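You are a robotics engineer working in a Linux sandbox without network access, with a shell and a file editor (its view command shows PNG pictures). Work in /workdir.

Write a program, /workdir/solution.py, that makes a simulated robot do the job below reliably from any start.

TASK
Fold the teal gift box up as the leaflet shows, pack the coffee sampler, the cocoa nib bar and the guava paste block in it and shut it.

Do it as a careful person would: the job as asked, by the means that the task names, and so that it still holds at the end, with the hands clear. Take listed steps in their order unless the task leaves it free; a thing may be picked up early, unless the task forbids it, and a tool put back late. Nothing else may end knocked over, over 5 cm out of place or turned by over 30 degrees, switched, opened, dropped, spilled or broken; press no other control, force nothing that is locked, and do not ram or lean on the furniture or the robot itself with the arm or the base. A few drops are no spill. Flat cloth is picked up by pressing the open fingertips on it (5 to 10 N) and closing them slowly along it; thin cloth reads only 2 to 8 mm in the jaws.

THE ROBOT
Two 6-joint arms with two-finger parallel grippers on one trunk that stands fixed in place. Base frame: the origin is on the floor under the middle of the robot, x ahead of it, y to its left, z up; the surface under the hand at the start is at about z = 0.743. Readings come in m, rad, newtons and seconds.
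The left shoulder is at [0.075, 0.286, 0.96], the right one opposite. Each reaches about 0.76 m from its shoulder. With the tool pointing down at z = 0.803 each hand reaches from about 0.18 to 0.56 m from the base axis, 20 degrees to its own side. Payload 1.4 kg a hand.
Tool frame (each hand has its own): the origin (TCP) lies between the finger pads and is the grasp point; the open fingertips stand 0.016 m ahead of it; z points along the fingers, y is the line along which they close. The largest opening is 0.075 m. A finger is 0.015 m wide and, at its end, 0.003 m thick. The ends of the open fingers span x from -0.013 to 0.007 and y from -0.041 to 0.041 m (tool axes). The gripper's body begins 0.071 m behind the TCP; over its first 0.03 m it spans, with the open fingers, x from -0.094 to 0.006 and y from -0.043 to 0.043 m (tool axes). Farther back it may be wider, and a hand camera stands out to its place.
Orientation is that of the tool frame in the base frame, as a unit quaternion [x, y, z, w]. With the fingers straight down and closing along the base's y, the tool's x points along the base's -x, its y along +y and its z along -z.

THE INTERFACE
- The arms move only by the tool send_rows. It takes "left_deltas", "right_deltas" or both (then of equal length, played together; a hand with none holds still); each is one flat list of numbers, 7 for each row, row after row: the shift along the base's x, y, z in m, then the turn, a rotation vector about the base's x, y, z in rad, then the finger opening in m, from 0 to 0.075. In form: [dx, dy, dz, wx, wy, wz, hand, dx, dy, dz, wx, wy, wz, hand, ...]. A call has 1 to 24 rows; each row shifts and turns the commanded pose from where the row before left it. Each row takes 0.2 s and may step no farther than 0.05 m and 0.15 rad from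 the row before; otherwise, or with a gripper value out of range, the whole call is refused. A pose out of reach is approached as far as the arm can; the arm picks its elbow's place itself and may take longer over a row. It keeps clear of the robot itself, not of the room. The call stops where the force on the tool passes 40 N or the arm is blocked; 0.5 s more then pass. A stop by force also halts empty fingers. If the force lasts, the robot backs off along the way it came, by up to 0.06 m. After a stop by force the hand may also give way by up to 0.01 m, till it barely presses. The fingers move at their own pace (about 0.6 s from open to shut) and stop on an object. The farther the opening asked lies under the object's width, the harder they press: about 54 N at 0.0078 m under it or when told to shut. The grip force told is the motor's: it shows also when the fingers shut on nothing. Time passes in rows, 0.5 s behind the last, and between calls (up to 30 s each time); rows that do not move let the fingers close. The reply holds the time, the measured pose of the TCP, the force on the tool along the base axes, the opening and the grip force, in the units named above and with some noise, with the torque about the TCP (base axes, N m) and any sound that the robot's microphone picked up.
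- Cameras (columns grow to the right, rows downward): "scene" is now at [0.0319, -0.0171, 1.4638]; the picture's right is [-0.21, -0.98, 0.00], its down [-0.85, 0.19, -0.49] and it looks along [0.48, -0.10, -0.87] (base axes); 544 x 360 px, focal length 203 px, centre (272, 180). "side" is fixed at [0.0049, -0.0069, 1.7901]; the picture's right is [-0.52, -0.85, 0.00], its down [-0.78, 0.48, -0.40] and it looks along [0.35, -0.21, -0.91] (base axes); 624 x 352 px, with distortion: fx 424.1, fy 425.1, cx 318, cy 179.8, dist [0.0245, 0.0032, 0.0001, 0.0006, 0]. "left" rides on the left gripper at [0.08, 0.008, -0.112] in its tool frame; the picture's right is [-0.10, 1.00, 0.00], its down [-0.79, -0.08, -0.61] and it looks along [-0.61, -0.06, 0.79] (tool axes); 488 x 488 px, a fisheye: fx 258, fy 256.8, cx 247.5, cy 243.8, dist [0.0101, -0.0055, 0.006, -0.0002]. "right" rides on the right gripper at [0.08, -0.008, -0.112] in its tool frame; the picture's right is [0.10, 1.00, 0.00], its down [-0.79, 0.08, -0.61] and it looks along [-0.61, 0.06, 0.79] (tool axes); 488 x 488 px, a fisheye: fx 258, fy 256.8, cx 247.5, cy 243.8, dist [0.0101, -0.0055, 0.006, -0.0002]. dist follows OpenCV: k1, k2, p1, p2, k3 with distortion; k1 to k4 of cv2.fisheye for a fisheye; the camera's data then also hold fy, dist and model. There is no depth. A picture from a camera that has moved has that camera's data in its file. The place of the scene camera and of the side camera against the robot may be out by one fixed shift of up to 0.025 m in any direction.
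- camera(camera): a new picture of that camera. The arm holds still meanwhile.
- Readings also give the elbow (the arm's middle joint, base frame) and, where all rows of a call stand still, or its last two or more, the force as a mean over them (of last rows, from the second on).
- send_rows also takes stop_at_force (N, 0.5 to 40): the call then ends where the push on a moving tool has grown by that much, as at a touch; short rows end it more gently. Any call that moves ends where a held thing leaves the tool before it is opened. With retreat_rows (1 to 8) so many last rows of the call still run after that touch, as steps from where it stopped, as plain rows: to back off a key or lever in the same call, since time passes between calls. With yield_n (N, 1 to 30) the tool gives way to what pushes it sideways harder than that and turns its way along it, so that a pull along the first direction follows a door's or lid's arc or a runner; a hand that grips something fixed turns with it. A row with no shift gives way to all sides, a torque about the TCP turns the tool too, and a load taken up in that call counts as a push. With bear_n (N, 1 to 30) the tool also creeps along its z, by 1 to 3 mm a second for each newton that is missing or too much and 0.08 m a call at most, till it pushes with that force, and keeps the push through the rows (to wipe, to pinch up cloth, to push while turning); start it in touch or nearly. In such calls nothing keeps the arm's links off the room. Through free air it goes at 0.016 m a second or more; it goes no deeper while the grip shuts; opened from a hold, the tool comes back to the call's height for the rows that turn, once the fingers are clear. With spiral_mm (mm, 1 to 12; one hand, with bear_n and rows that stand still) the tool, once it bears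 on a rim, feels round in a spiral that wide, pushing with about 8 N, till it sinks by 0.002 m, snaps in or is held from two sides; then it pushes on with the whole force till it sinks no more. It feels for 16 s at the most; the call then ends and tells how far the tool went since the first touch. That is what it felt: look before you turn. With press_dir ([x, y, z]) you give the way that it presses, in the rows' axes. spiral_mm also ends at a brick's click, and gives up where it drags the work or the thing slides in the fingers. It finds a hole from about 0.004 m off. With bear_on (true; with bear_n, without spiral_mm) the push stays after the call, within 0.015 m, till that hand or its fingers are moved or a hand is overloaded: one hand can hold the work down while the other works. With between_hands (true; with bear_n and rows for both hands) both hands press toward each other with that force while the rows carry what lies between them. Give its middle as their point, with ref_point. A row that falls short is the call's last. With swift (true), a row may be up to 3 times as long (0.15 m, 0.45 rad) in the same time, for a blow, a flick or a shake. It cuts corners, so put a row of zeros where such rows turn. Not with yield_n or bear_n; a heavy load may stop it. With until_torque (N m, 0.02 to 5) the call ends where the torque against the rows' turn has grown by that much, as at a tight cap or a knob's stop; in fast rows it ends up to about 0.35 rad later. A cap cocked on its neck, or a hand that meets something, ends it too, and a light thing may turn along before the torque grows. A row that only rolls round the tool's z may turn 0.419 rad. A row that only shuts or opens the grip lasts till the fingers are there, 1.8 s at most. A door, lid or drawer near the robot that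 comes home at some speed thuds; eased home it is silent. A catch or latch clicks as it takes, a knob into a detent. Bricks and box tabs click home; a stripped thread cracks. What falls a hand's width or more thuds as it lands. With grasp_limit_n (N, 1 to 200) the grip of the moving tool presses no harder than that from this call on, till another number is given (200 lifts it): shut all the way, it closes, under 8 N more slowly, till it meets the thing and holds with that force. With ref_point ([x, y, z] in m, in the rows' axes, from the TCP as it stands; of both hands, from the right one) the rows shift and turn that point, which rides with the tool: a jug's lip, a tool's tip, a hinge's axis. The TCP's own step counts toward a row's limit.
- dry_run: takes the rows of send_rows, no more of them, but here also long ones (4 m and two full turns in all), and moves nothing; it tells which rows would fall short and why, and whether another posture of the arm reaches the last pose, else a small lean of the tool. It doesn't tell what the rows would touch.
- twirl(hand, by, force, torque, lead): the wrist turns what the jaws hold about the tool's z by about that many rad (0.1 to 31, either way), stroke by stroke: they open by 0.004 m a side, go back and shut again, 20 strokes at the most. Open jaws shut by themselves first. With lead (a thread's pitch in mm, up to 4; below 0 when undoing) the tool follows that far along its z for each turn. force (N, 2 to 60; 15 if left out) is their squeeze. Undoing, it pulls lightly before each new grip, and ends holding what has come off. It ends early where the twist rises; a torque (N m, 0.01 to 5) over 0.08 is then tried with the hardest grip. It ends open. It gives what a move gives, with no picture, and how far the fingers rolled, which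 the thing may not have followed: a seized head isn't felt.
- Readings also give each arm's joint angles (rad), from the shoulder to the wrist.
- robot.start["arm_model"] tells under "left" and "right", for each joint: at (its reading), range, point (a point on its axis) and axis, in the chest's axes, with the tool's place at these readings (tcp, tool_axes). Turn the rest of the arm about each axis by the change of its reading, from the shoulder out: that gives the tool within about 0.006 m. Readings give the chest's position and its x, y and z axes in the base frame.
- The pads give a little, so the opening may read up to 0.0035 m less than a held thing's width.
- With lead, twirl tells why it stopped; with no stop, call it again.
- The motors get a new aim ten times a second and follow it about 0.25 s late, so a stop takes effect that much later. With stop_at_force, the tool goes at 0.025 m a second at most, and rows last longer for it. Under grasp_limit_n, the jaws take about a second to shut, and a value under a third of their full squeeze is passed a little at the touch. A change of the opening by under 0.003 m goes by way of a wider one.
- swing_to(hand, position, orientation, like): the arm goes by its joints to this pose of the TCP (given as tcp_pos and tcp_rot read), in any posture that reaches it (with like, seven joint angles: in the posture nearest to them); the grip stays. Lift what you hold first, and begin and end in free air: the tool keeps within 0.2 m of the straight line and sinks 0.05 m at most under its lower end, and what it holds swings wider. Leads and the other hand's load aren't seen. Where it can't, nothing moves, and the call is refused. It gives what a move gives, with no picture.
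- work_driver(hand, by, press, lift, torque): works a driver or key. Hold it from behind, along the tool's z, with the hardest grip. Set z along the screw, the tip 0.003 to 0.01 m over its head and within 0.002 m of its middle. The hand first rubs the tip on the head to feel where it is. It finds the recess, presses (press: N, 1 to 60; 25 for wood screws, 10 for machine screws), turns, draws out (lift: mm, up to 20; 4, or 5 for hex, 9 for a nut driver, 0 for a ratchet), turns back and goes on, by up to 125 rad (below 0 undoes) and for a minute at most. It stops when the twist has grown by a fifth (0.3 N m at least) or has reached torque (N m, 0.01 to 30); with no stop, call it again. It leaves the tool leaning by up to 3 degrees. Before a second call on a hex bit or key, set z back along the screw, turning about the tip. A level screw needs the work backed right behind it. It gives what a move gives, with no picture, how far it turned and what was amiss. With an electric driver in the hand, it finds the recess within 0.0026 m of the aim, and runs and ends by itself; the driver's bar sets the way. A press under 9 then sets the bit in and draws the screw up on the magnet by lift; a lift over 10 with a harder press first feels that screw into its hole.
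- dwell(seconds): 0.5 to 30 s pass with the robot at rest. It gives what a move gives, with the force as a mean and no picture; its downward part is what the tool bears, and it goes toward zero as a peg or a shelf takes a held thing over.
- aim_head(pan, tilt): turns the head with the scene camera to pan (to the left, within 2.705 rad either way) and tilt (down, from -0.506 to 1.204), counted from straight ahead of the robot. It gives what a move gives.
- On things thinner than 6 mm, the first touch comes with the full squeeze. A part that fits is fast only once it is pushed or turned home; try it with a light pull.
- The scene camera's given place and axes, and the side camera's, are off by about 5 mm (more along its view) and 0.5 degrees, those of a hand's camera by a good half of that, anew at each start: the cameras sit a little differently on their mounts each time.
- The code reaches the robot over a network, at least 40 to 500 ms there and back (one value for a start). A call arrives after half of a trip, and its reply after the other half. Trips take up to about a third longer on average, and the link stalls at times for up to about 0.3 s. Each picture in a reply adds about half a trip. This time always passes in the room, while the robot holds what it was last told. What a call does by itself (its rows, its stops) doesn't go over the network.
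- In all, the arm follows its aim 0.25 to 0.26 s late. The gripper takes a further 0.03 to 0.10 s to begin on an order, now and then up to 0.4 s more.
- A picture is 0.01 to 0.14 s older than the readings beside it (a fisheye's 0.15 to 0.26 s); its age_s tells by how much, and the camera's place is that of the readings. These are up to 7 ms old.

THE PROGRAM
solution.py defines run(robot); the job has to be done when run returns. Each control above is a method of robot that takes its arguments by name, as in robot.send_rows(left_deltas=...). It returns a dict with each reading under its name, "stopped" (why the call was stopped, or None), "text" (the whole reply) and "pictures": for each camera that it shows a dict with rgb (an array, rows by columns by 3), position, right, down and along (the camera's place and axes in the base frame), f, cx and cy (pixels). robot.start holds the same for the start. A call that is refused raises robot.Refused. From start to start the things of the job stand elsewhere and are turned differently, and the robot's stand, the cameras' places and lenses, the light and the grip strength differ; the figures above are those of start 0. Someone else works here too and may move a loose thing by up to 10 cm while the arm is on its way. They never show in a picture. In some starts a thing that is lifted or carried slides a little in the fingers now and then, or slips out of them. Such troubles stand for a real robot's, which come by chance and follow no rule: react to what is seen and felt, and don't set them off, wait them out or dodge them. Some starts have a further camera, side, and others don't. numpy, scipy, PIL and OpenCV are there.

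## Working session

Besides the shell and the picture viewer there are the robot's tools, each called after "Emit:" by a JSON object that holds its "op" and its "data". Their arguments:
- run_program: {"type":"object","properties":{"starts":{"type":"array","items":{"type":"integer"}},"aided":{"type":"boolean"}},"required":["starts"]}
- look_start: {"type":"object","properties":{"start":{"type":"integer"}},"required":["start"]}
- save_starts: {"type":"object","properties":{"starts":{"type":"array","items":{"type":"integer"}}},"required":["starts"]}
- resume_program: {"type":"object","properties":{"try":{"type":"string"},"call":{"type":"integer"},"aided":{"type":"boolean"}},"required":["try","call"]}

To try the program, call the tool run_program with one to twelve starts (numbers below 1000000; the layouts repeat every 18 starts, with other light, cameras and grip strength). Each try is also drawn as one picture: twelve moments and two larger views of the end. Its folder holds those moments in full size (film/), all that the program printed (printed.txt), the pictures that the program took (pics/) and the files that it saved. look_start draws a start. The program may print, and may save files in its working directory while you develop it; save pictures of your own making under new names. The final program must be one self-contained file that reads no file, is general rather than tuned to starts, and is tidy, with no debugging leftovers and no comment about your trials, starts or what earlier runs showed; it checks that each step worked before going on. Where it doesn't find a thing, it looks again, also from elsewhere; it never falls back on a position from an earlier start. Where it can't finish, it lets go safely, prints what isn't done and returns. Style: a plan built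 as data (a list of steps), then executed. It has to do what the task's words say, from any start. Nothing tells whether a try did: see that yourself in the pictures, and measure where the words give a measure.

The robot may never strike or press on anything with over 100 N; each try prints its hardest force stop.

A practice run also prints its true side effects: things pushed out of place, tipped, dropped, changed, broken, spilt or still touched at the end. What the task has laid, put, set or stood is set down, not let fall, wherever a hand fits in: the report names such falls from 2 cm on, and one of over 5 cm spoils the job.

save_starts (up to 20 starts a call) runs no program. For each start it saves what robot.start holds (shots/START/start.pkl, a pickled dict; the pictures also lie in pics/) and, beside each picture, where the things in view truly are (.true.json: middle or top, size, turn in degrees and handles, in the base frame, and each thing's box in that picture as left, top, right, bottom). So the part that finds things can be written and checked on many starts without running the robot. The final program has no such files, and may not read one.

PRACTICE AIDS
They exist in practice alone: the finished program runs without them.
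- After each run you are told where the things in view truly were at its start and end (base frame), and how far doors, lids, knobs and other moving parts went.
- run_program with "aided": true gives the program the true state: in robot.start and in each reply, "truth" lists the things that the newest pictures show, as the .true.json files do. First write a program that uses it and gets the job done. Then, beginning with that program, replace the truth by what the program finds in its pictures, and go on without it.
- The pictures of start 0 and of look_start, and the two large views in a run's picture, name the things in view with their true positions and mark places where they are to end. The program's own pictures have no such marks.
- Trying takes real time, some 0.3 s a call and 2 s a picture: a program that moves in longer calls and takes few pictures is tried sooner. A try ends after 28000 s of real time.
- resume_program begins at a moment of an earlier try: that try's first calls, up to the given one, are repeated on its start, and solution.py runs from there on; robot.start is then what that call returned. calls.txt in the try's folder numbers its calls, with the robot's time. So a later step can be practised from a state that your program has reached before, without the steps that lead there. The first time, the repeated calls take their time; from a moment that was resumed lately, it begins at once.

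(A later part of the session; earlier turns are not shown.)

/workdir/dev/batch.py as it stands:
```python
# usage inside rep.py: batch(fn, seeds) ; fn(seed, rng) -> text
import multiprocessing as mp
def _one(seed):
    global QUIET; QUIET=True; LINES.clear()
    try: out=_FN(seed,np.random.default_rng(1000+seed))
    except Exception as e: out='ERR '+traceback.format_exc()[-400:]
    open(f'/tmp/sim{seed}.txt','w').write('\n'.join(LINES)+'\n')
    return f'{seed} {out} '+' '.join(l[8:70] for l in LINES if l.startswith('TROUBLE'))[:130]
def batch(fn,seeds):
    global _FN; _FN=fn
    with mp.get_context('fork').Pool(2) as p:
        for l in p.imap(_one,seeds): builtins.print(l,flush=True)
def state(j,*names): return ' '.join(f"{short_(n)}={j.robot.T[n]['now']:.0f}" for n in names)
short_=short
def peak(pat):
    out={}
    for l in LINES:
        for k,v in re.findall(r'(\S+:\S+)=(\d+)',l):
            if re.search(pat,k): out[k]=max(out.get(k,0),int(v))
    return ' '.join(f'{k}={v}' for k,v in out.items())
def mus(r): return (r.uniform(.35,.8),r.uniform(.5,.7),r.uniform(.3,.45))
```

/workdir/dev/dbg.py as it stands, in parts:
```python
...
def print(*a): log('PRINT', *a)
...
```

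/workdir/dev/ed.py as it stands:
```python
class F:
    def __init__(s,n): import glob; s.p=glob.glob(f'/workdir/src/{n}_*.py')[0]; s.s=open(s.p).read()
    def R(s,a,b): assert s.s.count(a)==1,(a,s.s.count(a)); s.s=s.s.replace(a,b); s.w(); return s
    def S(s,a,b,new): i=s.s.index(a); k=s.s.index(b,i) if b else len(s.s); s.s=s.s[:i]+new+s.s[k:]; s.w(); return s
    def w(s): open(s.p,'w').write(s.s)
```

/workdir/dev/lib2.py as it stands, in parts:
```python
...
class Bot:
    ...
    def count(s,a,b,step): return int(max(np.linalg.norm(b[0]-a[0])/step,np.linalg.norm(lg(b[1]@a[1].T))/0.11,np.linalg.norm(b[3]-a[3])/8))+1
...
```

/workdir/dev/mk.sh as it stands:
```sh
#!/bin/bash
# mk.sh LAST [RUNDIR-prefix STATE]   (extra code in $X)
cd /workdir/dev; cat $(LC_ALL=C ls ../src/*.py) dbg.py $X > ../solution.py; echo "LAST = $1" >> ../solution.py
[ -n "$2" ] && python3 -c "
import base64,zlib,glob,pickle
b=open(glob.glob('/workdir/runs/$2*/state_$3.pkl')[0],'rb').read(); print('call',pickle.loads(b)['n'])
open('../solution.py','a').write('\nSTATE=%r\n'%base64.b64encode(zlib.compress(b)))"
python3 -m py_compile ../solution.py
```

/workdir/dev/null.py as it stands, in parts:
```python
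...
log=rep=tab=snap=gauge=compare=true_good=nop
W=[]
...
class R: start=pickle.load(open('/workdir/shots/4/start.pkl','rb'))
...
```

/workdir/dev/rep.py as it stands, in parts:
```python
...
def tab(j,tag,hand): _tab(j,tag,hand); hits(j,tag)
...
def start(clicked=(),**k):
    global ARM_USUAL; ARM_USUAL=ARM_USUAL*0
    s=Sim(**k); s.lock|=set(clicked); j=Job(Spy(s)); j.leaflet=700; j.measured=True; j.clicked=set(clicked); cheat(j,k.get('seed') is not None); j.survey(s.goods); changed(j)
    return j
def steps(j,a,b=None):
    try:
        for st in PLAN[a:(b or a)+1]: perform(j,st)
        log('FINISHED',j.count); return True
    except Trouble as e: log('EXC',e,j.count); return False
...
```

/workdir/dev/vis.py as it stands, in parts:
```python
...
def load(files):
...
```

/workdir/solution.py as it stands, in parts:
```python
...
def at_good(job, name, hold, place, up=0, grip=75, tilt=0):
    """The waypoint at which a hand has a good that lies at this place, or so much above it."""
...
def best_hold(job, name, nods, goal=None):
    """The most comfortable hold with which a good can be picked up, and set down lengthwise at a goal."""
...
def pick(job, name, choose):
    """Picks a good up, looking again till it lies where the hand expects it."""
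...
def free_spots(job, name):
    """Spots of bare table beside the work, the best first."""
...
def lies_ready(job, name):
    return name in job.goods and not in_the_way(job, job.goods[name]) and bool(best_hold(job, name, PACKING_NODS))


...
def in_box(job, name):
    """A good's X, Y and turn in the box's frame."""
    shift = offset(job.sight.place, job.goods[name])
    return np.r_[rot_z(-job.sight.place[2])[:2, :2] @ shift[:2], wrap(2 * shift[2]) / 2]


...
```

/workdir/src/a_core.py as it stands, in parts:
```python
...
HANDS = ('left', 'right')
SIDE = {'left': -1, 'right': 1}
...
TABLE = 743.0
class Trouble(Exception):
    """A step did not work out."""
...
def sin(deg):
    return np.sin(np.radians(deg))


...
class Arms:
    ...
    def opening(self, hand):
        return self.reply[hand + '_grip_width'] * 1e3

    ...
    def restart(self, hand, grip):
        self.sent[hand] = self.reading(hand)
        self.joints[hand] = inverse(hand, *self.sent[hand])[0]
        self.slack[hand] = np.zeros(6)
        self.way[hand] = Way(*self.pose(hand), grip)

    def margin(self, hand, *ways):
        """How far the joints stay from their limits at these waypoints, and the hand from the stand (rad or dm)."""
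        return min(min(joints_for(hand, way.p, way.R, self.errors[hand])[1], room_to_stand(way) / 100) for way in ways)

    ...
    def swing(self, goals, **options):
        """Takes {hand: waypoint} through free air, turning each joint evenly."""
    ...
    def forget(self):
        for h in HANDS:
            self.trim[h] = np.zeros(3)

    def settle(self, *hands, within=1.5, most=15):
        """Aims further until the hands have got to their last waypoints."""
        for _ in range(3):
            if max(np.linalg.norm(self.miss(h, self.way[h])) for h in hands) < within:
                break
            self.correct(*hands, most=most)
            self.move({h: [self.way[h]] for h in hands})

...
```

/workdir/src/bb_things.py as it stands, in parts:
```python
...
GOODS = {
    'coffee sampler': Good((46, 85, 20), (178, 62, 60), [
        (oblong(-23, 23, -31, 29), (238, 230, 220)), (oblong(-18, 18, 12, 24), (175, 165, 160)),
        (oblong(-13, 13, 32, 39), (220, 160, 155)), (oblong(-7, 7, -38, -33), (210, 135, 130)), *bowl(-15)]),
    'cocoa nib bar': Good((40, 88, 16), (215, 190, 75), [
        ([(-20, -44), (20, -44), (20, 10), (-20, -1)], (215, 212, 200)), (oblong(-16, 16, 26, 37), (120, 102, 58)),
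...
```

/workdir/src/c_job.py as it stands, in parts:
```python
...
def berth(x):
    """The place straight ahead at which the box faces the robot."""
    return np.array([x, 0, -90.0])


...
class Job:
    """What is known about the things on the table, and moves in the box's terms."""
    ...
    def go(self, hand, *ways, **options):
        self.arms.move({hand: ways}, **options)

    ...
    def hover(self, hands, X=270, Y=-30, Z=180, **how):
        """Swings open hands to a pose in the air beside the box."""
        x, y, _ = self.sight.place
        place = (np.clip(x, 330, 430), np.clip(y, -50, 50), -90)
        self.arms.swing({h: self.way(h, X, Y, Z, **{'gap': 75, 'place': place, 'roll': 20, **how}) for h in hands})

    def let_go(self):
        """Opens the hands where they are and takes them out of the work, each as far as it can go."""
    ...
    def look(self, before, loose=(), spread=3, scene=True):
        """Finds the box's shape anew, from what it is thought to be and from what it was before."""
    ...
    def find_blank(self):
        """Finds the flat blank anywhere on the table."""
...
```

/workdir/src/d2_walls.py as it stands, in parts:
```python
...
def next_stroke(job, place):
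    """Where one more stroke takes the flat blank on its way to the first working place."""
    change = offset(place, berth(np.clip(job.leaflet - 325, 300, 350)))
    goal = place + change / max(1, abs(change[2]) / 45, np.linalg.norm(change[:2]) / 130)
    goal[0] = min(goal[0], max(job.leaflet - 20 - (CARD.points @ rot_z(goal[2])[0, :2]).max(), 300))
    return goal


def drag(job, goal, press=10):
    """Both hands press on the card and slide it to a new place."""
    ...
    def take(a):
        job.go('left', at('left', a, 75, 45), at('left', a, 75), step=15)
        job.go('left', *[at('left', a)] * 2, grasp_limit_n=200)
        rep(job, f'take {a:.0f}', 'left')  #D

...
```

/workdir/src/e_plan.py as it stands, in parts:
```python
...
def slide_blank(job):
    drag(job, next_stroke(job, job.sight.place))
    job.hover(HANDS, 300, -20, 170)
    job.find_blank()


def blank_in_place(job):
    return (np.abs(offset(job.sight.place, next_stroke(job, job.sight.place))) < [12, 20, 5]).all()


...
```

```bash
cd /workdir/dev; python3 - <<'E'
from ed import F
F('d2').R("dict(lean=[51, 51, 53]","dict(lean=[52, 55, 56]")
f=F('c')
f.S("    def let_go(self):","    def look(",'''    def let_go(self):
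        """Opens the hands where they are and takes them back, up and out of the work, each as far as it can go."""
        arms = self.arms
        arms.forget()
        for h in HANDS:
            arms.restart(h, min(arms.opening(h) + 28, 75))
        for leg, h in product(('open', 'back', 'up', 'out', 'rest'), HANDS):
            way = arms.way[h]
            low = way.p[2] < TABLE + 190
            shift = {'back': low * (np.array([0, 0, 20]) - 60 * way.R[:, 2]), 'up': [0, 0, max(TABLE + 170 - way.p[2], 0)],
                     'out': [0, -SIDE[h] * np.clip(250 + SIDE[h] * (way.p[1] - self.sight.place[1]), 0, 200), 0]}.get(leg, 0)
            goals = [way._replace(p=way.p + shift + [ahead, 0, 0]) for ahead in (0, 25, -25, 50, -50, 90, -90)]
            try:
                if leg == 'open':
                    self.go(h, *[way] * 4, grasp_limit_n=200)
                elif leg == 'rest':
                    self.hover([h], 300, -20, 170)
                else:
                    self.go(h, max(goals, key=lambda goal: min(arms.margin(h, goal), 0.1)), step=20)
            except (Trouble, self.robot.Refused) as trouble:
                print(f'  trouble while letting go: {trouble}')

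''')
f.R('''        sight = self.sight
        self.hover(HANDS, 165''','''        sight = self.sight
        if not self.measured:
            self.hover(HANDS, 300, -20, 170)
            self.find_blank()
            return
        self.hover(HANDS, 165''')
f.R("def look(self, before, loose=(), spread=3, scene=True):","def look(self, before, loose, spread):")
f.R('''        for wider in (False, True):
            if scene or wider:
                self.hover(HANDS, 300, -20, 170)
                views = views[:2] + [sight.take('scene')]
''','''        self.hover(HANDS, 300, -20, 170)
        views.append(sight.take('scene'))
        for wider in (False, True):
''')
f=F('e')
f.S("def slide_blank(job):","def blank_in_place",'''def slide_blank(job):
    drag(job, next_stroke(job, job.sight.place))


''')
f.R("blank_in_place, 20)","blank_in_place, 20, [])")
f=F('d1')
f.R("0, -max(up - 60, 0) * 0.4, Z,","0, -max(up - 60, 0) * sin(hold.nod), Z,")
f.R("best_hold(job, name, range(-10, 51, 10), spot)","best_hold(job, name, range(-30, 51, 10), spot)")
f.R("for spot in free_spots(job, name)[:6]:","for spot in free_spots(job, name)[:10]:")
f.S("def set_aside(job, name):","def in_box(",'''def put_down(job, name, hold, place):
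    hand, at = hold.hand, partial(at_good, job, name, hold, place)
    job.arms.swing({hand: at(45, 0)}, carrying=True)
    job.go(hand, at(12, 0), at(0, 0), step=12, carrying=True)
    job.arms.settle(hand, within=2.5)
    job.go(hand, *[at(0)] * 4, at(40), at(100))
    del job.goods[name]
    job.spot(job.sight.take(hand), name, place, 140)


def set_aside(job, name):
    """Lays a good lengthwise beside the work."""
    chosen = {}

    def choose():
        for spot in free_spots(job, name)[:10]:
            chosen['spot'], hold = spot, best_hold(job, name, range(-30, 51, 10), spot)
            if hold:
                return hold

    hold = pick(job, name, choose)
    log('aside', hold, chosen)  #D
    put_down(job, name, hold, np.array([*chosen['spot'], -90 - hold.twist]))


''')
f.R("for x, y in product(range(290, 540, 30),","for x, y in product(range(320, 540, 30),")
E
cat > n2.py <<'E'
exec(open('null.py').read())
for k in range(18):
    T={}
    for f in glob.glob(f'/workdir/shots/{k}/**/*.true.json',recursive=True):
        for t in json.load(open(f))['things']: T[t['name']]=t
    j=Job(R); P=lambda n:np.array([T[n]['centre'][0]*1e3,T[n]['centre'][1]*1e3,T[n]['yaw']]); j.sight.place[:]=P('teal gift box'); j.goods={n:P(n) for n in GOODS}
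    j.leaflet=15+[655,690,690,640,680,665,755,610,760,725,615,605,665,800,630,710,830,735][k]; out=[]
    for n in GOODS:
        if lies_ready(j,n): out.append('ready'); continue
        for x in (410,350,320):
            h=best_hold(j,n,range(-30,51,10),(x,np.sign(j.goods[n][1])*375))
            if h: break
        if h:
            W.clear(); j.hover(HANDS,330,-60,200,roll=0,nod=8,place=berth(370)); j.arms.swing({h.hand:at_good(j,n,h,j.goods[n],100)}); j.go(h.hand,at_good(j,n,h,j.goods[n],35)); j.arms.swing({h.hand:at_good(j,n,h,(x,np.sign(j.goods[n][1])*375,-90-h.twist),45)}); j.hover(HANDS)
        out.append(h and (x,*h[1:],round(min(W)[0],2)))
    p=j.sight.place.copy(); st=[]
    while not blank_in_place(j): g=next_stroke(j,j.sight.place); W.clear(); drag(j,g); j.sight.place[:]=g; st.append(round(min(W)[0],2))
    print(k,out,st)
E
python3 n2.py
```

```text
0 [(410, 168, -10, 15, 0.09), (410, 0, 30, 0, 0.38), 'ready'] [0.22]
1 [(410, 180, 30, 0, 0.09), 'ready', (410, 180, 30, 0, 0.38)] [0.17]
2 ['ready', (410, 180, 30, 0, 0.09), (410, 0, 30, 0, 0.38)] [0.18]
3 [(410, 180, -10, 8, 0.07), (410, 180, 30, 0, 0.38), 'ready'] [0.23]
4 [(410, 0, 30, 0, 0.09), 'ready', 'ready'] [0.36]
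5 [(410, 180, 0, 0, 0.09), (410, 180, 30, 0, 0.38), (410, 180, 20, 0, 0.26)] [0.41]
6 ['ready', 'ready', (410, 180, 20, 0, 0.09)] [0.28]
7 [(410, 180, 30, 0, 0.09), (410, 0, 30, 0, 0.38), 'ready'] [0.2]
8 [(410, 180, 10, 0, 0.09), 'ready', 'ready'] [0.28]
9 [(410, 180, 30, 0, 0.09), 'ready', (410, 0, 20, 0, 0.28)] [0.39]
10 [(410, 0, 30, 0, 0.09), (410, 0, 30, 0, 0.38), (410, 12, -10, 15, 0.05)] [0.25]
11 [(350, 24, -20, -15, 0.09), (410, 0, 30, 0, 0.38), (410, 180, 30, 0, 0.38)] [0.16]
12 [(410, 180, -10, 8, 0.09), (410, 0, 30, 0, 0.36), (410, 180, 30, 0, 0.36)] [0.38]
13 [(410, 180, 30, 0, 0.09), (410, 0, 30, 0, 0.28), (410, 180, 30, 0, 0.28)] [0.31, 0.38, 0.39, 0.56]
14 ['ready', (410, 180, -10, 15, 0.09), (410, 0, 30, 0, 0.27)] [0.29, 0.37, 0.26, 0.3]
15 [(410, 180, 30, 0, 0.09), (410, 180, 30, 0, 0.38), (410, 0, 30, 0, 0.32)] [0.31]
16 [(410, 0, 30, 0, 0.09), 'ready', 'ready'] [0.32]
17 [(410, 180, 30, 0, 0.09), (410, 0, 30, 0, 0.28), (410, 180, 30, 0, 0.28)] [0.3]
```

```bash
cd /workdir/runs; grep -h -A6 squeezed 04[5-9]*/log.txt 05*/log.txt | cut -c1-150 | tail -32
```

```text
--
311 squeezed [91. 41. 38.] g31.9 gf47.7 F[2. 0. 3.] t=79.2 i=45.0 X=36.9 Z=30.8 [470. -56. -58.]
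312 palm10 [92. 37. 34.] g31.9 gf20.2 F[ 0.  3. 16.] t=73.4 i=51.3 X=37.4 Z=31.0 [469. -56. -58.]
313 palm18 [95. 33. 27.] g31.9 gf20.1 F[ 0.  3. 23.] t=68.4 i=56.8 X=37.9 Z=31.1 [470. -56. -57.]
  !314 t=826 stopped in row 3 (left hand): the arm was blocked; the commanded pose is now the measured one
EXC Trouble('stopped in row 3 (left hand): the arm was blocked; the commanded pose is now the measured one') ['main:976', 'seat:964', 'go:495', 'move:
314 exc l[77 42 38] g33 F[-1 -2  4] box[473 -54 -57] tilt14 z0.768 BW=84 FW=90 LIW=63 LLW=-6 LOW=14 LWT=63 lid=-8 RIW=90 ROW=90 RWT=89
   other finger [109.8  41.2  36.8]
--
266 squeezed [90. 20. 25.] g8.4 gf50.3 F[-0.  1.  1.] t=69.3 i=110.7 X=91.7 Z=3.1 [414.  -2. -89.]
267 palm10 [90. 18. 22.] g8.9 gf20.4 F[-6. -2. 20.] t=73.8 i=106.4 X=91.8 Z=2.6 [414.  -2. -89.]
  !268 t=726 heard: click, click
268 palm18 [92. 14. 15.] g9.2 gf21.0 F[-4. -3. 24.] t=80.0 i=100.3 X=91.7 Z=1.9 [414.  -2. -89.]
269 eased [92. 13. 13.] g9.4 gf6.7 F[-3. -1. 23.] t=90.5 i=89.9 X=91.8 Z=0.6 [414.  -2. -89.]
270 open [80. 18. 17.] g40.1 gf0.1 F[1. 3. 1.] t=90.5 i=88.9 X=90.6 Z=0.6 [414.  -2. -89.]
271 out r[ 93 -40  83] g40 F[-1  3 -3] box[414  -2 -89] LBE=88 LFE=89 LIW=17 RBE=90 RFE=90 RIW=89 ROW=90 RWT=90
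--
290 squeezed [95. 19. 20.] g0.0 gf35.8 F[ 2. -3. -2.] t=0.6 i=18.6 X=76.4 Z=135.6 [ 428. -160.  -85.]
  !291 t=781 stopped in row 3 (left hand): the force on the tool passed its limit at 40 N (the readings are from after the 
EXC Trouble('stopped in row 3 (left hand): the force on the tool passed its limit at 40 N (the readings are from after the stop); the commanded pose i
291 exc l[100   8  10] g0 F[0 0 0] box[ 428 -160  -85] LBE=88 LFE=90 LIW=19 RBE=90 RFE=90 RIW=89 RLW=-10 ROW=90 RWT=90
   other finger [99.9  8.4  9.8]
292 exc r[266 -36 171] g75 F[ 0 -1  0] box[ 428 -160  -85] LBE=88 LFE=90 LIW=19 RBE=90 RFE=90 RIW=89 RLW=-10 ROW=90 RWT=90
   other finger [331.1   1.  171.4]
--
293 squeezed [89. 17. 23.] g8.7 gf35.0 F[ 1. -5. -1.] t=69.6 i=110.4 X=91.7 Z=3.1 [421.  -6. -92.]
294 palm10 [90. 15. 20.] g8.7 gf34.8 F[-5. -1. 21.] t=69.9 i=110.1 X=91.7 Z=3.0 [421.  -6. -92.]
295 palm18 [94. 10. 13.] g8.7 gf35.1 F[-5. -1. 27.] t=70.2 i=109.9 X=91.8 Z=3.0 [421.  -6. -92.]
296 palm20 [94. 10. 12.] g8.7 gf34.6 F[-4.  0. 29.] t=70.6 i=109.5 X=91.8 Z=3.0 [421.  -6. -92.]
297 palm22 [95. 10. 12.] g8.7 gf35.1 F[-6.  2. 31.] t=71.5 i=108.6 X=91.8 Z=2.9 [421.  -6. -92.]
298 eased [95. 10. 12.] g8.7 gf34.6 F[-6.  3. 31.] t=72.6 i=107.5 X=91.7 Z=2.7 [421.  -6. -92.]
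  !299 t=800 heard: click, click
```

```bash
cd /workdir/dev; python3 - <<'E'
from ed import F
f=F('d2')
f.R('''        tab(job, 'squeezed', hand)  #D
''','''        tab(job, 'squeezed', hand)  #D
        if not 4.5 < job.arms.opening(hand) < 15:
            raise Trouble(f'the {hand} side flap did not roll over')
''')
f.R("at(4, 0, low), *out)","at(4, 0, low), *out, grasp_limit_n=200)")
E
./mk.sh 24; cat > /tmp/b1.py <<'E'
def f(seed,r):
    E={k:r.uniform(76,100) for k in('LFE','RFE','LBE','RBE')}
    j=start(place=(415+r.uniform(-17,17),r.uniform(-24,24),-90+r.uniform(-6,6)),folds=dict(FW=r.uniform(78,90),BW=r.uniform(68,88),LIW=r.uniform(12,28),RIW=r.uniform(12,28),RLW=r.uniform(-5,5),LLW=r.uniform(-5,5),**E),seed=seed,mu=mus(r))
    a=state(j,'front','back','left inner','right inner'); ok=steps(j,16,17)
    return f"{ok} {list(j.count.values())} {a} -> {state(j,'front','back','lid','left wing','right wing')} {peak('LW|lid|TF|table|plat|BW')}"
batch(f,range(16))
def f(seed,r):
    E={k:90 for k in('LFE','RFE','LBE','RBE','LOW','ROW','LWT','RWT','LIW','RIW')}
    G={'coffee sampler':(r.uniform(330,500),375,-90+r.uniform(-20,20)),'cocoa nib bar':(r.uniform(330,500),480,90+r.uniform(-20,20)),'guava paste block':(r.uniform(330,500),-400,-90+r.uniform(-20,20))}
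    j=start(place=(415+r.uniform(-17,17),r.uniform(-24,24),-90+r.uniform(-6,6)),folds=dict(FW=89,BW=r.uniform(82,89),RLW=r.uniform(-8,5),LLW=r.uniform(-8,5),**E),goods=G,seed=seed,mu=mus(r),clicked=HANDS)
    ok=steps(j,18,24)
    return f"{ok} {list(j.count.values())} -> {state(j,'front','back','lid','tuck','left wing','right wing')} {peak('table|plat|cam|wrist|motor')}"
batch(f,range(20,36))
E
(export OMP_NUM_THREADS=1; nohup python3 rep.py < /tmp/b1.py > /tmp/b1.out 2>&1 &) ; sleep 3
```

```text
(no output)
```

Emit:
{"op": "run_program", "data": {"starts": [18,19,22,24,25,27,29,32,34,35], "aided": true}}

```text
start 18: the program ran to its end; ended at 882 s after 492 calls; force stops 0; side effects: none; picture: runs/061_start18/film.png
truly, at the start (base frame, m): teal gift box middle [0.292, -0.061, 0.744], turned -117.0 degrees; coffee sampler middle [0.227, 0.172, 0.753], turned 57.0 degrees; teal gift box inside top [0.295, -0.063, 0.746], turned -117.0 degrees; cocoa nib bar middle [0.474, 0.234, 0.751], turned -112.0 degrees; guava paste block middle [0.447, -0.566, 0.751], turned -110.0 degrees; teal gift box right back ear middle [0.318, -0.212, 0.744], turned to 0.0 degrees (shut 90.0, open 0.0); teal gift box right lid wing middle [0.408, -0.245, 0.744], turned to 0.0 degrees (shut 90.0, open 0.0); teal gift box right outer wall middle [0.232, -0.177, 0.744], turned to 0.0 degrees (shut 90.0, open 0.0); teal gift box back wall middle [0.376, -0.104, 0.744], turned to -0.0 degrees (shut 90.0, open 0.0); teal gift box right wall top middle [0.216, -0.209, 0.744], turned to 0.0 degrees (shut 90.0, open 0.0); teal gift box left front ear middle [0.265, 0.09, 0.744], turned to -0.0 degrees (shut 90.0, open 0.0); teal gift box left wall top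 middle [0.368, 0.088, 0.744], turned to 0.0 degrees (shut 90.0, open 0.0); teal gift box lid middle [0.458, -0.146, 0.744], turned to -0.0 degrees (shut 90.0, open 0.0); teal gift box left outer wall middle [0.352, 0.056, 0.744], turned to 0.0 degrees (shut 90.0, open 0.0); teal gift box left inner wall middle [0.384, 0.119, 0.744], turned to 0.0 degrees (shut 90.0, open 0.0); teal gift box right inner wall middle [0.2, -0.241, 0.744], turned to 0.0 degrees (shut 90.0, open 0.0)
truly, at the end (base frame, m): teal gift box middle [0.33, 0.001, 0.744], turned -92.0 degrees; coffee sampler middle [0.377, 0.378, 0.753], turned 90.0 degrees; teal gift box inside top [0.334, 0.001, 0.746], turned -92.0 degrees; cocoa nib bar middle [0.496, 0.377, 0.751], turned -89.0 degrees; guava paste block middle [0.447, -0.566, 0.751], turned -110.0 degrees; teal gift box left inner wall middle [0.336, 0.2, 0.757], turned to 23.1 degrees (shut 90.0, open 0.0); teal gift box right inner wall middle [0.325, -0.199, 0.757], turned to 20.9 degrees (shut 90.0, open 0.0); teal gift box left wall top middle [0.335, 0.168, 0.745], turned to -0.4 degrees (shut 90.0, open 0.0); teal gift box right wall top middle [0.326, -0.166, 0.745], turned to 1.0 degrees (shut 90.0, open 0.0); teal gift box left outer wall middle [0.334, 0.132, 0.745], turned to 0.1 degrees (shut 90.0, open 0.0); teal gift box right outer wall middle [0.327, -0.13, 0.744], turned to -0.0 degrees (shut 90.0, open 0.0); teal gift box left front ear middle [0.241, 0.126, 0.745], turned to 0.1 degrees (shut 90.0, open 0.0); teal gift box right front ear middle [0.234, -0.119, 0.745], turned to 0.9 degrees (shut 90.0, open 0.0); teal gift box right back ear middle [0.416, -0.124, 0.759], turned to 4.5 degrees (shut 90.0, open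 0.0); teal gift box left back ear middle [0.424, 0.121, 0.757], turned to -0.0 degrees (shut 90.0, open 0.0); teal gift box right lid wing middle [0.504, -0.115, 0.794], turned to 0.6 degrees (shut 90.0, open 0.0)
truly, parts that move: teal gift box right back ear turns from 90 (shut) to 0 (open) degrees: 0 at the start, 0 to 16.5 on the way, 4.5 at the end; teal gift box right lid wing turns from 90 (shut) to 0 (open) degrees: 0 at the start, 0 to 0.6 on the way, 0.6 at the end; teal gift box right outer wall turns from 90 (shut) to 0 (open) degrees: 0 at the start, -0.1 to 0 on the way, -0 at the end; teal gift box back wall turns from 90 (shut) to 0 (open) degrees: -0 at the start, -0 to 53.4 on the way, 23.6 at the end; teal gift box right wall top turns from 90 (shut) to 0 (open) degrees: 0 at the start, -0.2 to 5.1 on the way, 1 at the end; teal gift box left front ear turns from 90 (shut) to 0 (open) degrees: -0 at the start, -0 to 0.1 on the way, 0.1 at the end; teal gift box left wall top turns from 90 (shut) to 0 (open) degrees: 0 at the start, -1 to 5.3 on the way, -0.4 at the end; teal gift box lid turns from 90 (shut) to 0 (open) degrees: -0 at the start, -0.9 to -0 on the way, -0.9 at the end

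start 19: the program ran to its end; ended at 803 s after 449 calls; force stops 0; side effects: giftbox left front ear is still touched; picture: runs/061_start19/film.png
truly, at the start (base frame, m): teal gift box middle [0.248, 0.086, 0.744], turned -88.0 degrees; coffee sampler middle [0.475, 0.316, 0.753], turned 89.0 degrees; teal gift box inside top [0.252, 0.086, 0.746], turned -88.0 degrees; cocoa nib bar middle [0.464, 0.45, 0.751], turned -178.0 degrees; guava paste block middle [0.45, -0.203, 0.751], turned 27.0 degrees; teal gift box right outer wall middle [0.253, -0.045, 0.744], turned to 0.0 degrees (shut 90.0, open 0.0); teal gift box right wall top middle [0.254, -0.081, 0.744], turned to 0.0 degrees (shut 90.0, open 0.0); teal gift box right back ear middle [0.345, -0.033, 0.744], turned to 0.0 degrees (shut 90.0, open 0.0); teal gift box right inner wall middle [0.255, -0.116, 0.744], turned to 0.0 degrees (shut 90.0, open 0.0); teal gift box right front ear middle [0.16, -0.04, 0.744], turned to -0.0 degrees (shut 90.0, open 0.0); teal gift box back wall middle [0.342, 0.089, 0.744], turned to -0.0 degrees (shut 90.0, open 0.0); teal gift box front wall middle [0.155, 0.083, 0.744], turned to 0.0 degrees (shut 90.0, open 0.0); teal gift box right lid wing middle [0.439, -0.019, 0.744], turned to 0.0 degrees (shut 90.0, open 0.0); teal gift box left inner wall middle [0.241, 0.288, 0.744], turned to 0.0 degrees (shut 90.0, open 0.0); teal gift box lid middle [0.435, 0.092, 0.744], turned to -0.0 degrees (shut 90.0, open 0.0); teal gift box left wall top middle [0.242, 0.253, 0.744], turned to 0.0 degrees (shut 90.0, open 0.0)
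truly, at the end (base frame, m): teal gift box middle [0.275, -0.075, 0.746], turned -68.0 degrees; coffee sampler middle [0.372, 0.377, 0.753], turned 89.0 degrees; teal gift box inside top [0.279, -0.073, 0.747], turned -68.0 degrees; cocoa nib bar middle [0.464, 0.45, 0.751], turned -178.0 degrees; guava paste block middle [0.417, -0.379, 0.751], turned 89.0 degrees; teal gift box right inner wall middle [0.35, -0.26, 0.759], turned to 23.0 degrees (shut 90.0, open 0.0); teal gift box right front ear middle [0.262, -0.212, 0.778], turned to -0.9 degrees (shut 90.0, open 0.0); teal gift box right wall top middle [0.338, -0.23, 0.746], turned to 0.4 degrees (shut 90.0, open 0.0); teal gift box left lid wing middle [0.401, 0.095, 0.787], turned to -1.3 degrees (shut 90.0, open 0.0); teal gift box right outer wall middle [0.324, -0.196, 0.746], turned to 0.1 degrees (shut 90.0, open 0.0); teal gift box left back ear middle [0.314, 0.073, 0.756], turned to 0.0 degrees (shut 90.0, open 0.0); teal gift box left inner wall middle [0.201, 0.111, 0.757], turned to 21.3 degrees (shut 90.0, open 0.0); teal gift box left wall top middle [0.213, 0.08, 0.746], turned to 0.0 degrees (shut 90.0, open 0.0); teal gift box right back ear middle [0.405, -0.155, 0.757], turned to 3.5 degrees (shut 90.0, open 0.0); teal gift box left outer wall middle [0.227, 0.047, 0.746], turned to 0.0 degrees (shut 90.0, open 0.0); teal gift box front wall middle [0.216, -0.099, 0.779], turned to 85.0 degrees (shut 90.0, open 0.0)
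truly, parts that move: teal gift box right outer wall turns from 90 (shut) to 0 (open) degrees: 0 at the start, -0.4 to 0.8 on the way, 0.1 at the end; teal gift box right wall top turns from 90 (shut) to 0 (open) degrees: 0 at the start, -1.2 to 6.2 on the way, 0.4 at the end; teal gift box right back ear turns from 90 (shut) to 0 (open) degrees: 0 at the start, 0 to 17.8 on the way, 3.5 at the end; teal gift box right inner wall turns from 90 (shut) to 0 (open) degrees: 0 at the start, -0.1 to 50.2 on the way, 23 at the end; teal gift box right front ear turns from 90 (shut) to 0 (open) degrees: -0 at the start, -14.6 to 0.6 on the way, -0.9 at the end; teal gift box back wall turns from 90 (shut) to 0 (open) degrees: -0 at the start, -0 to 71.6 on the way, 21.3 at the end; teal gift box front wall turns from 90 (shut) to 0 (open) degrees: 0 at the start, 0 to 143.2 on the way, 85 at the end; teal gift box right lid wing turns from 90 (shut) to 0 (open) degrees: 0 at the start, -0.8 to 0 on the way, -0.7 at the end

start 22: the program ran to its end; ended at 810 s after 437 calls; force stops 0; side effects: none; picture: runs/061_start22/film.png
truly, at the start (base frame, m): teal gift box middle [0.388, -0.04, 0.744], turned -82.0 degrees; coffee sampler middle [0.506, 0.228, 0.753], turned -143.0 degrees; teal gift box inside top [0.392, -0.039, 0.746], turned -82.0 degrees; cocoa nib bar middle [0.626, 0.323, 0.751], turned -95.0 degrees; guava paste block middle [0.291, -0.434, 0.751], turned -54.0 degrees; teal gift box right front ear middle [0.313, -0.174, 0.744], turned to -0.0 degrees (shut 90.0, open 0.0); teal gift box right outer wall middle [0.406, -0.169, 0.744], turned to -0.0 degrees (shut 90.0, open 0.0); teal gift box right wall top middle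 [0.411, -0.205, 0.744], turned to 0.0 degrees (shut 90.0, open 0.0); teal gift box right inner wall middle [0.416, -0.24, 0.744], turned to 0.0 degrees (shut 90.0, open 0.0); teal gift box front wall middle [0.295, -0.052, 0.744], turned to 0.0 degrees (shut 90.0, open 0.0); teal gift box right back ear middle [0.497, -0.148, 0.744], turned to 0.0 degrees (shut 90.0, open 0.0); teal gift box back wall middle [0.482, -0.026, 0.744], turned to -0.0 degrees (shut 90.0, open 0.0); teal gift box right lid wing middle [0.589, -0.124, 0.744], turned to 0.0 degrees (shut 90.0, open 0.0); teal gift box left front ear middle [0.28, 0.069, 0.744], turned to -0.0 degrees (shut 90.0, open 0.0); teal gift box left outer wall middle [0.37, 0.09, 0.745], turned to 0.0 degrees (shut 90.0, open 0.0); teal gift box lid middle [0.573, -0.014, 0.744], turned to 0.0 degrees (shut 90.0, open 0.0)
truly, at the end (base frame, m): teal gift box middle [0.336, -0.006, 0.745], turned -86.0 degrees; coffee sampler middle [0.409, 0.374, 0.753], turned -90.0 degrees; teal gift box inside top [0.34, -0.006, 0.746], turned -86.0 degrees; cocoa nib bar middle [0.626, 0.323, 0.751], turned -95.0 degrees; guava paste block middle [0.291, -0.434, 0.751], turned -54.0 degrees; teal gift box left inner wall middle [0.322, 0.193, 0.757], turned to 22.7 degrees (shut 90.0, open 0.0); teal gift box right inner wall middle [0.349, -0.207, 0.753], turned to 14.4 degrees (shut 90.0, open 0.0); teal gift box left wall top middle [0.325, 0.16, 0.745], turned to -0.2 degrees (shut 90.0, open 0.0); teal gift box right wall top middle [0.347, -0.173, 0.745], turned to 0.6 degrees (shut 90.0, open 0.0); teal gift box left outer wall middle [0.327, 0.124, 0.745], turned to 0.3 degrees (shut 90.0, open 0.0); teal gift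 box right outer wall middle [0.344, -0.137, 0.745], turned to -0.0 degrees (shut 90.0, open 0.0); teal gift box right front ear middle [0.251, -0.135, 0.745], turned to 0.2 degrees (shut 90.0, open 0.0); teal gift box left back ear middle [0.418, 0.122, 0.756], turned to 0.0 degrees (shut 90.0, open 0.0); teal gift box left front ear middle [0.235, 0.11, 0.745], turned to 0.2 degrees (shut 90.0, open 0.0); teal gift box right back ear middle [0.434, -0.123, 0.757], turned to 1.0 degrees (shut 90.0, open 0.0); teal gift box left lid wing middle [0.506, 0.116, 0.791], turned to 1.2 degrees (shut 90.0, open 0.0)
truly, parts that move: teal gift box right front ear turns from 90 (shut) to 0 (open) degrees: -0 at the start, -0 to 0.2 on the way, 0.2 at the end; teal gift box right outer wall turns from 90 (shut) to 0 (open) degrees: -0 at the start, -0.1 to 0.1 on the way, -0 at the end; teal gift box right wall top turns from 90 (shut) to 0 (open) degrees: 0 at the start, -1.3 to 8.5 on the way, 0.6 at the end; teal gift box right inner wall turns from 90 (shut) to 0 (open) degrees: 0 at the start, -0.2 to 39.4 on the way, 14.4 at the end; teal gift box front wall turns from 90 (shut) to 0 (open) degrees: 0 at the start, -0.4 to 0.4 on the way, -0.2 at the end; teal gift box right back ear turns from 90 (shut) to 0 (open) degrees: 0 at the start, 0 to 12.7 on the way, 1 at the end; teal gift box back wall turns from 90 (shut) to 0 (open) degrees: -0 at the start, -0 to 52.7 on the way, 21.9 at the end; teal gift box right lid wing turns from 90 (shut) to 0 (open) degrees: 0 at the start, 0 to 1.3 on the way, 1.3 at the end

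start 24: the program ran to its end; ended at 199 s after 123 calls; force stops 0; side effects: none; picture: runs/061_start24/film.png
truly, at the start (base frame, m): teal gift box middle [0.444, 0.065, 0.744], turned -103.0 degrees; coffee sampler middle [0.434, 0.482, 0.753], turned 49.0 degrees; teal gift box inside top [0.448, 0.065, 0.746], turned -103.0 degrees; cocoa nib bar middle [0.66, 0.333, 0.751], turned 67.0 degrees; guava paste block middle [0.334, -0.274, 0.751], turned 5.0 degrees; teal gift box left front ear middle [0.38, 0.205, 0.744], turned to -0.0 degrees (shut 90.0, open 0.0); teal gift box right front ear middle [0.327, -0.034, 0.744], turned to -0.0 degrees (shut 90.0, open 0.0); teal gift box left inner wall middle [0.488, 0.263, 0.744], turned to 0.0 degrees (shut 90.0, open 0.0); teal gift box left wall top middle [0.48, 0.228, 0.744], turned to 0.0 degrees (shut 90.0, open 0.0); teal gift box left outer wall middle [0.473, 0.193, 0.744], turned to 0.0 degrees (shut 90.0, open 0.0); teal gift box right outer wall middle [0.416, -0.062, 0.744], turned to 0.0 degrees (shut 90.0, open 0.0); teal gift box right wall top middle [0.408, -0.097, 0.744], turned to 0.0 degrees (shut 90.0, open 0.0); teal gift box front wall middle [0.353, 0.086, 0.744], turned to 0.0 degrees (shut 90.0, open 0.0); teal gift box right inner wall middle [0.4, -0.132, 0.744], turned to 0.0 degrees (shut 90.0, open 0.0); teal gift box left back ear middle [0.561, 0.165, 0.744], turned to 0.0 degrees (shut 90.0, open 0.0); teal gift box right back ear middle [0.508, -0.074, 0.744], turned to 0.0 degrees (shut 90.0, open 0.0)
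truly, at the end (base frame, m): teal gift box middle [0.444, 0.065, 0.744], turned -103.0 degrees; coffee sampler middle [0.434, 0.482, 0.753], turned 49.0 degrees; teal gift box inside top [0.448, 0.065, 0.746], turned -103.0 degrees; cocoa nib bar middle [0.66, 0.333, 0.751], turned 67.0 degrees; guava paste block middle [0.334, -0.274, 0.751], turned 5.0 degrees; teal gift box left inner wall middle [0.488, 0.263, 0.744], turned to 0.0 degrees (shut 90.0, open 0.0); teal gift box left wall top middle [0.48, 0.228, 0.744], turned to 0.0 degrees (shut 90.0, open 0.0); teal gift box left outer wall middle [0.473, 0.193, 0.744], turned to 0.0 degrees (shut 90.0, open 0.0); teal gift box left front ear middle [0.38, 0.205, 0.744], turned to -0.0 degrees (shut 90.0, open 0.0); teal gift box left back ear middle [0.561, 0.165, 0.744], turned to 0.0 degrees (shut 90.0, open 0.0); teal gift box right inner wall middle [0.4, -0.132, 0.744], turned to 0.0 degrees (shut 90.0, open 0.0); teal gift box right wall top middle [0.408, -0.097, 0.744], turned to 0.0 degrees (shut 90.0, open 0.0); teal gift box left lid wing middle [0.651, 0.133, 0.744], turned to 0.0 degrees (shut 90.0, open 0.0); teal gift box right back ear middle [0.508, -0.074, 0.744], turned to 0.0 degrees (shut 90.0, open 0.0); teal gift box front wall middle [0.353, 0.086, 0.744], turned to 0.0 degrees (shut 90.0, open 0.0); teal gift box right lid wing middle [0.603, -0.084, 0.744], turned to 0.0 degrees (shut 90.0, open 0.0)
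truly, parts that move: teal gift box left front ear turns from 90 (shut) to 0 (open) degrees: -0 at the start, -0 to -0 on the way, -0 at the end; teal gift box right front ear turns from 90 (shut) to 0 (open) degrees: -0 at the start, -0 to -0 on the way, -0 at the end; teal gift box left inner wall turns from 90 (shut) to 0 (open) degrees: 0 at the start, 0 to 0 on the way, 0 at the end; teal gift box left wall top turns from 90 (shut) to 0 (open) degrees: 0 at the start, 0 to 0 on the way, 0 at the end; teal gift box left outer wall turns from 90 (shut) to 0 (open) degrees: 0 at the start, 0 to 0 on the way, 0 at the end; teal gift box right outer wall turns from 90 (shut) to 0 (open) degrees: 0 at the start, 0 to 0 on the way, 0 at the end; teal gift box right wall top turns from 90 (shut) to 0 (open) degrees: 0 at the start, 0 to 0 on the way, 0 at the end; teal gift box front wall turns from 90 (shut) to 0 (open) degrees: 0 at the start, 0 to 0 on the way, 0 at the end

start 25: the program ran to its end; ended at 208 s after 138 calls; force stops 0; side effects: none; picture: runs/061_start25/film.png
truly, at the start (base frame, m): teal gift box middle [0.328, -0.13, 0.744], turned -41.0 degrees; coffee sampler middle [0.276, 0.164, 0.753], turned 15.0 degrees; teal gift box inside top [0.331, -0.127, 0.746], turned -41.0 degrees; cocoa nib bar middle [0.376, 0.218, 0.751], turned -130.0 degrees; guava paste block middle [0.316, -0.403, 0.751], turned -129.0 degrees; teal gift box left back ear middle [0.296, 0.02, 0.744], turned to 0.0 degrees (shut 90.0, open 0.0); teal gift box left wall top middle [0.202, -0.021, 0.744], turned to 0.0 degrees (shut 90.0, open 0.0); teal gift box left outer wall middle [0.229, -0.044, 0.744], turned to 0.0 degrees (shut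 90.0, open 0.0); teal gift box left inner wall middle [0.175, 0.002, 0.744], turned to 0.0 degrees (shut 90.0, open 0.0); teal gift box left lid wing middle [0.366, 0.085, 0.744], turned to 0.0 degrees (shut 90.0, open 0.0); teal gift box front wall middle [0.267, -0.201, 0.744], turned to 0.0 degrees (shut 90.0, open 0.0); teal gift box back wall middle [0.39, -0.059, 0.744], turned to -0.0 degrees (shut 90.0, open 0.0); teal gift box left front ear middle [0.175, -0.12, 0.744], turned to -0.0 degrees (shut 90.0, open 0.0); teal gift box lid middle [0.45, 0.011, 0.744], turned to -0.0 degrees (shut 90.0, open 0.0); teal gift box right front ear middle [0.36, -0.28, 0.744], turned to -0.0 degrees (shut 90.0, open 0.0); teal gift box right outer wall middle [0.427, -0.216, 0.744], turned to 0.0 degrees (shut 90.0, open 0.0)
truly, at the end (base frame, m): teal gift box middle [0.301, 0.004, 0.744], turned -88.0 degrees; coffee sampler middle [0.382, 0.376, 0.753], turned 90.0 degrees; teal gift box inside top [0.305, 0.004, 0.746], turned -88.0 degrees; cocoa nib bar middle [0.496, 0.377, 0.751], turned -90.0 degrees; guava paste block middle [0.316, -0.403, 0.751], turned -129.0 degrees; teal gift box left inner wall middle [0.295, 0.206, 0.745], turned to 0.0 degrees (shut 90.0, open 0.0); teal gift box right inner wall middle [0.308, -0.198, 0.745], turned to 0.0 degrees (shut 90.0, open 0.0); teal gift box right wall top middle [0.307, -0.163, 0.745], turned to 0.0 degrees (shut 90.0, open 0.0); teal gift box left wall top middle [0.296, 0.171, 0.745], turned to 0.0 degrees (shut 90.0, open 0.0); teal gift box right outer wall middle [0.305, -0.127, 0.745], turned to 0.0 degrees (shut 90.0, open 0.0); teal gift box left outer wall middle [0.297, 0.135, 0.745], turned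 to 0.0 degrees (shut 90.0, open 0.0); teal gift box left back ear middle [0.39, 0.129, 0.745], turned to 0.1 degrees (shut 90.0, open 0.0); teal gift box right back ear middle [0.398, -0.115, 0.745], turned to 0.1 degrees (shut 90.0, open 0.0); teal gift box right front ear middle [0.212, -0.121, 0.745], turned to 0.0 degrees (shut 90.0, open 0.0); teal gift box left front ear middle [0.205, 0.123, 0.745], turned to 0.1 degrees (shut 90.0, open 0.0); teal gift box left lid wing middle [0.485, 0.121, 0.745], turned to 0.2 degrees (shut 90.0, open 0.0)
truly, parts that move: teal gift box left back ear turns from 90 (shut) to 0 (open) degrees: 0 at the start, 0 to 0.1 on the way, 0.1 at the end; teal gift box left wall top turns from 90 (shut) to 0 (open) degrees: 0 at the start, 0 to 0 on the way, 0 at the end; teal gift box left outer wall turns from 90 (shut) to 0 (open) degrees: 0 at the start, 0 to 0 on the way, 0 at the end; teal gift box left inner wall turns from 90 (shut) to 0 (open) degrees: 0 at the start, 0 to 0 on the way, 0 at the end; teal gift box left lid wing turns from 90 (shut) to 0 (open) degrees: 0 at the start, 0 to 0.2 on the way, 0.2 at the end; teal gift box front wall turns from 90 (shut) to 0 (open) degrees: 0 at the start, 0 to 0.2 on the way, 0.2 at the end; teal gift box back wall turns from 90 (shut) to 0 (open) degrees: -0 at the start, -0 to -0 on the way, 0 at the end; teal gift box left front ear turns from 90 (shut) to 0 (open) degrees: -0 at the start, -0 to 0.1 on the way, 0.1 at the end

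start 27: the program ran to its end; ended at 963 s after 474 calls; force stops 0; side effects: none; picture: runs/061_start27/film.png
truly, at the start (base frame, m): teal gift box middle [0.366, -0.004, 0.744], turned -89.0 degrees; coffee sampler middle [0.4, 0.327, 0.753], turned 143.0 degrees; teal gift box inside top [0.37, -0.004, 0.746], turned -89.0 degrees; cocoa nib bar middle [0.624, 0.332, 0.751], turned 88.0 degrees; guava paste block middle [0.538, -0.268, 0.751], turned -2.0 degrees; teal gift box right front ear middle [0.276, -0.128, 0.744], turned to -0.0 degrees (shut 90.0, open 0.0); teal gift box front wall middle [0.273, -0.006, 0.744], turned to 0.0 degrees (shut 90.0, open 0.0); teal gift box right outer wall middle [0.369, -0.135, 0.744], turned to 0.0 degrees (shut 90.0, open 0.0); teal gift box right wall top middle [0.369, -0.171, 0.744], turned to 0.0 degrees (shut 90.0, open 0.0); teal gift box right inner wall middle [0.37, -0.206, 0.744], turned to 0.0 degrees (shut 90.0, open 0.0); teal gift box left front ear middle [0.272, 0.117, 0.744], turned to -0.0 degrees (shut 90.0, open 0.0); teal gift box right back ear middle [0.461, -0.125, 0.744], turned to 0.0 degrees (shut 90.0, open 0.0); teal gift box back wall middle [0.461, -0.002, 0.744], turned to -0.0 degrees (shut 90.0, open 0.0); teal gift box left outer wall middle [0.364, 0.127, 0.744], turned to 0.0 degrees (shut 90.0, open 0.0); teal gift box left wall top middle [0.364, 0.163, 0.744], turned to 0.0 degrees (shut 90.0, open 0.0); teal gift box left back ear middle [0.457, 0.12, 0.744], turned to 0.0 degrees (shut 90.0, open 0.0)
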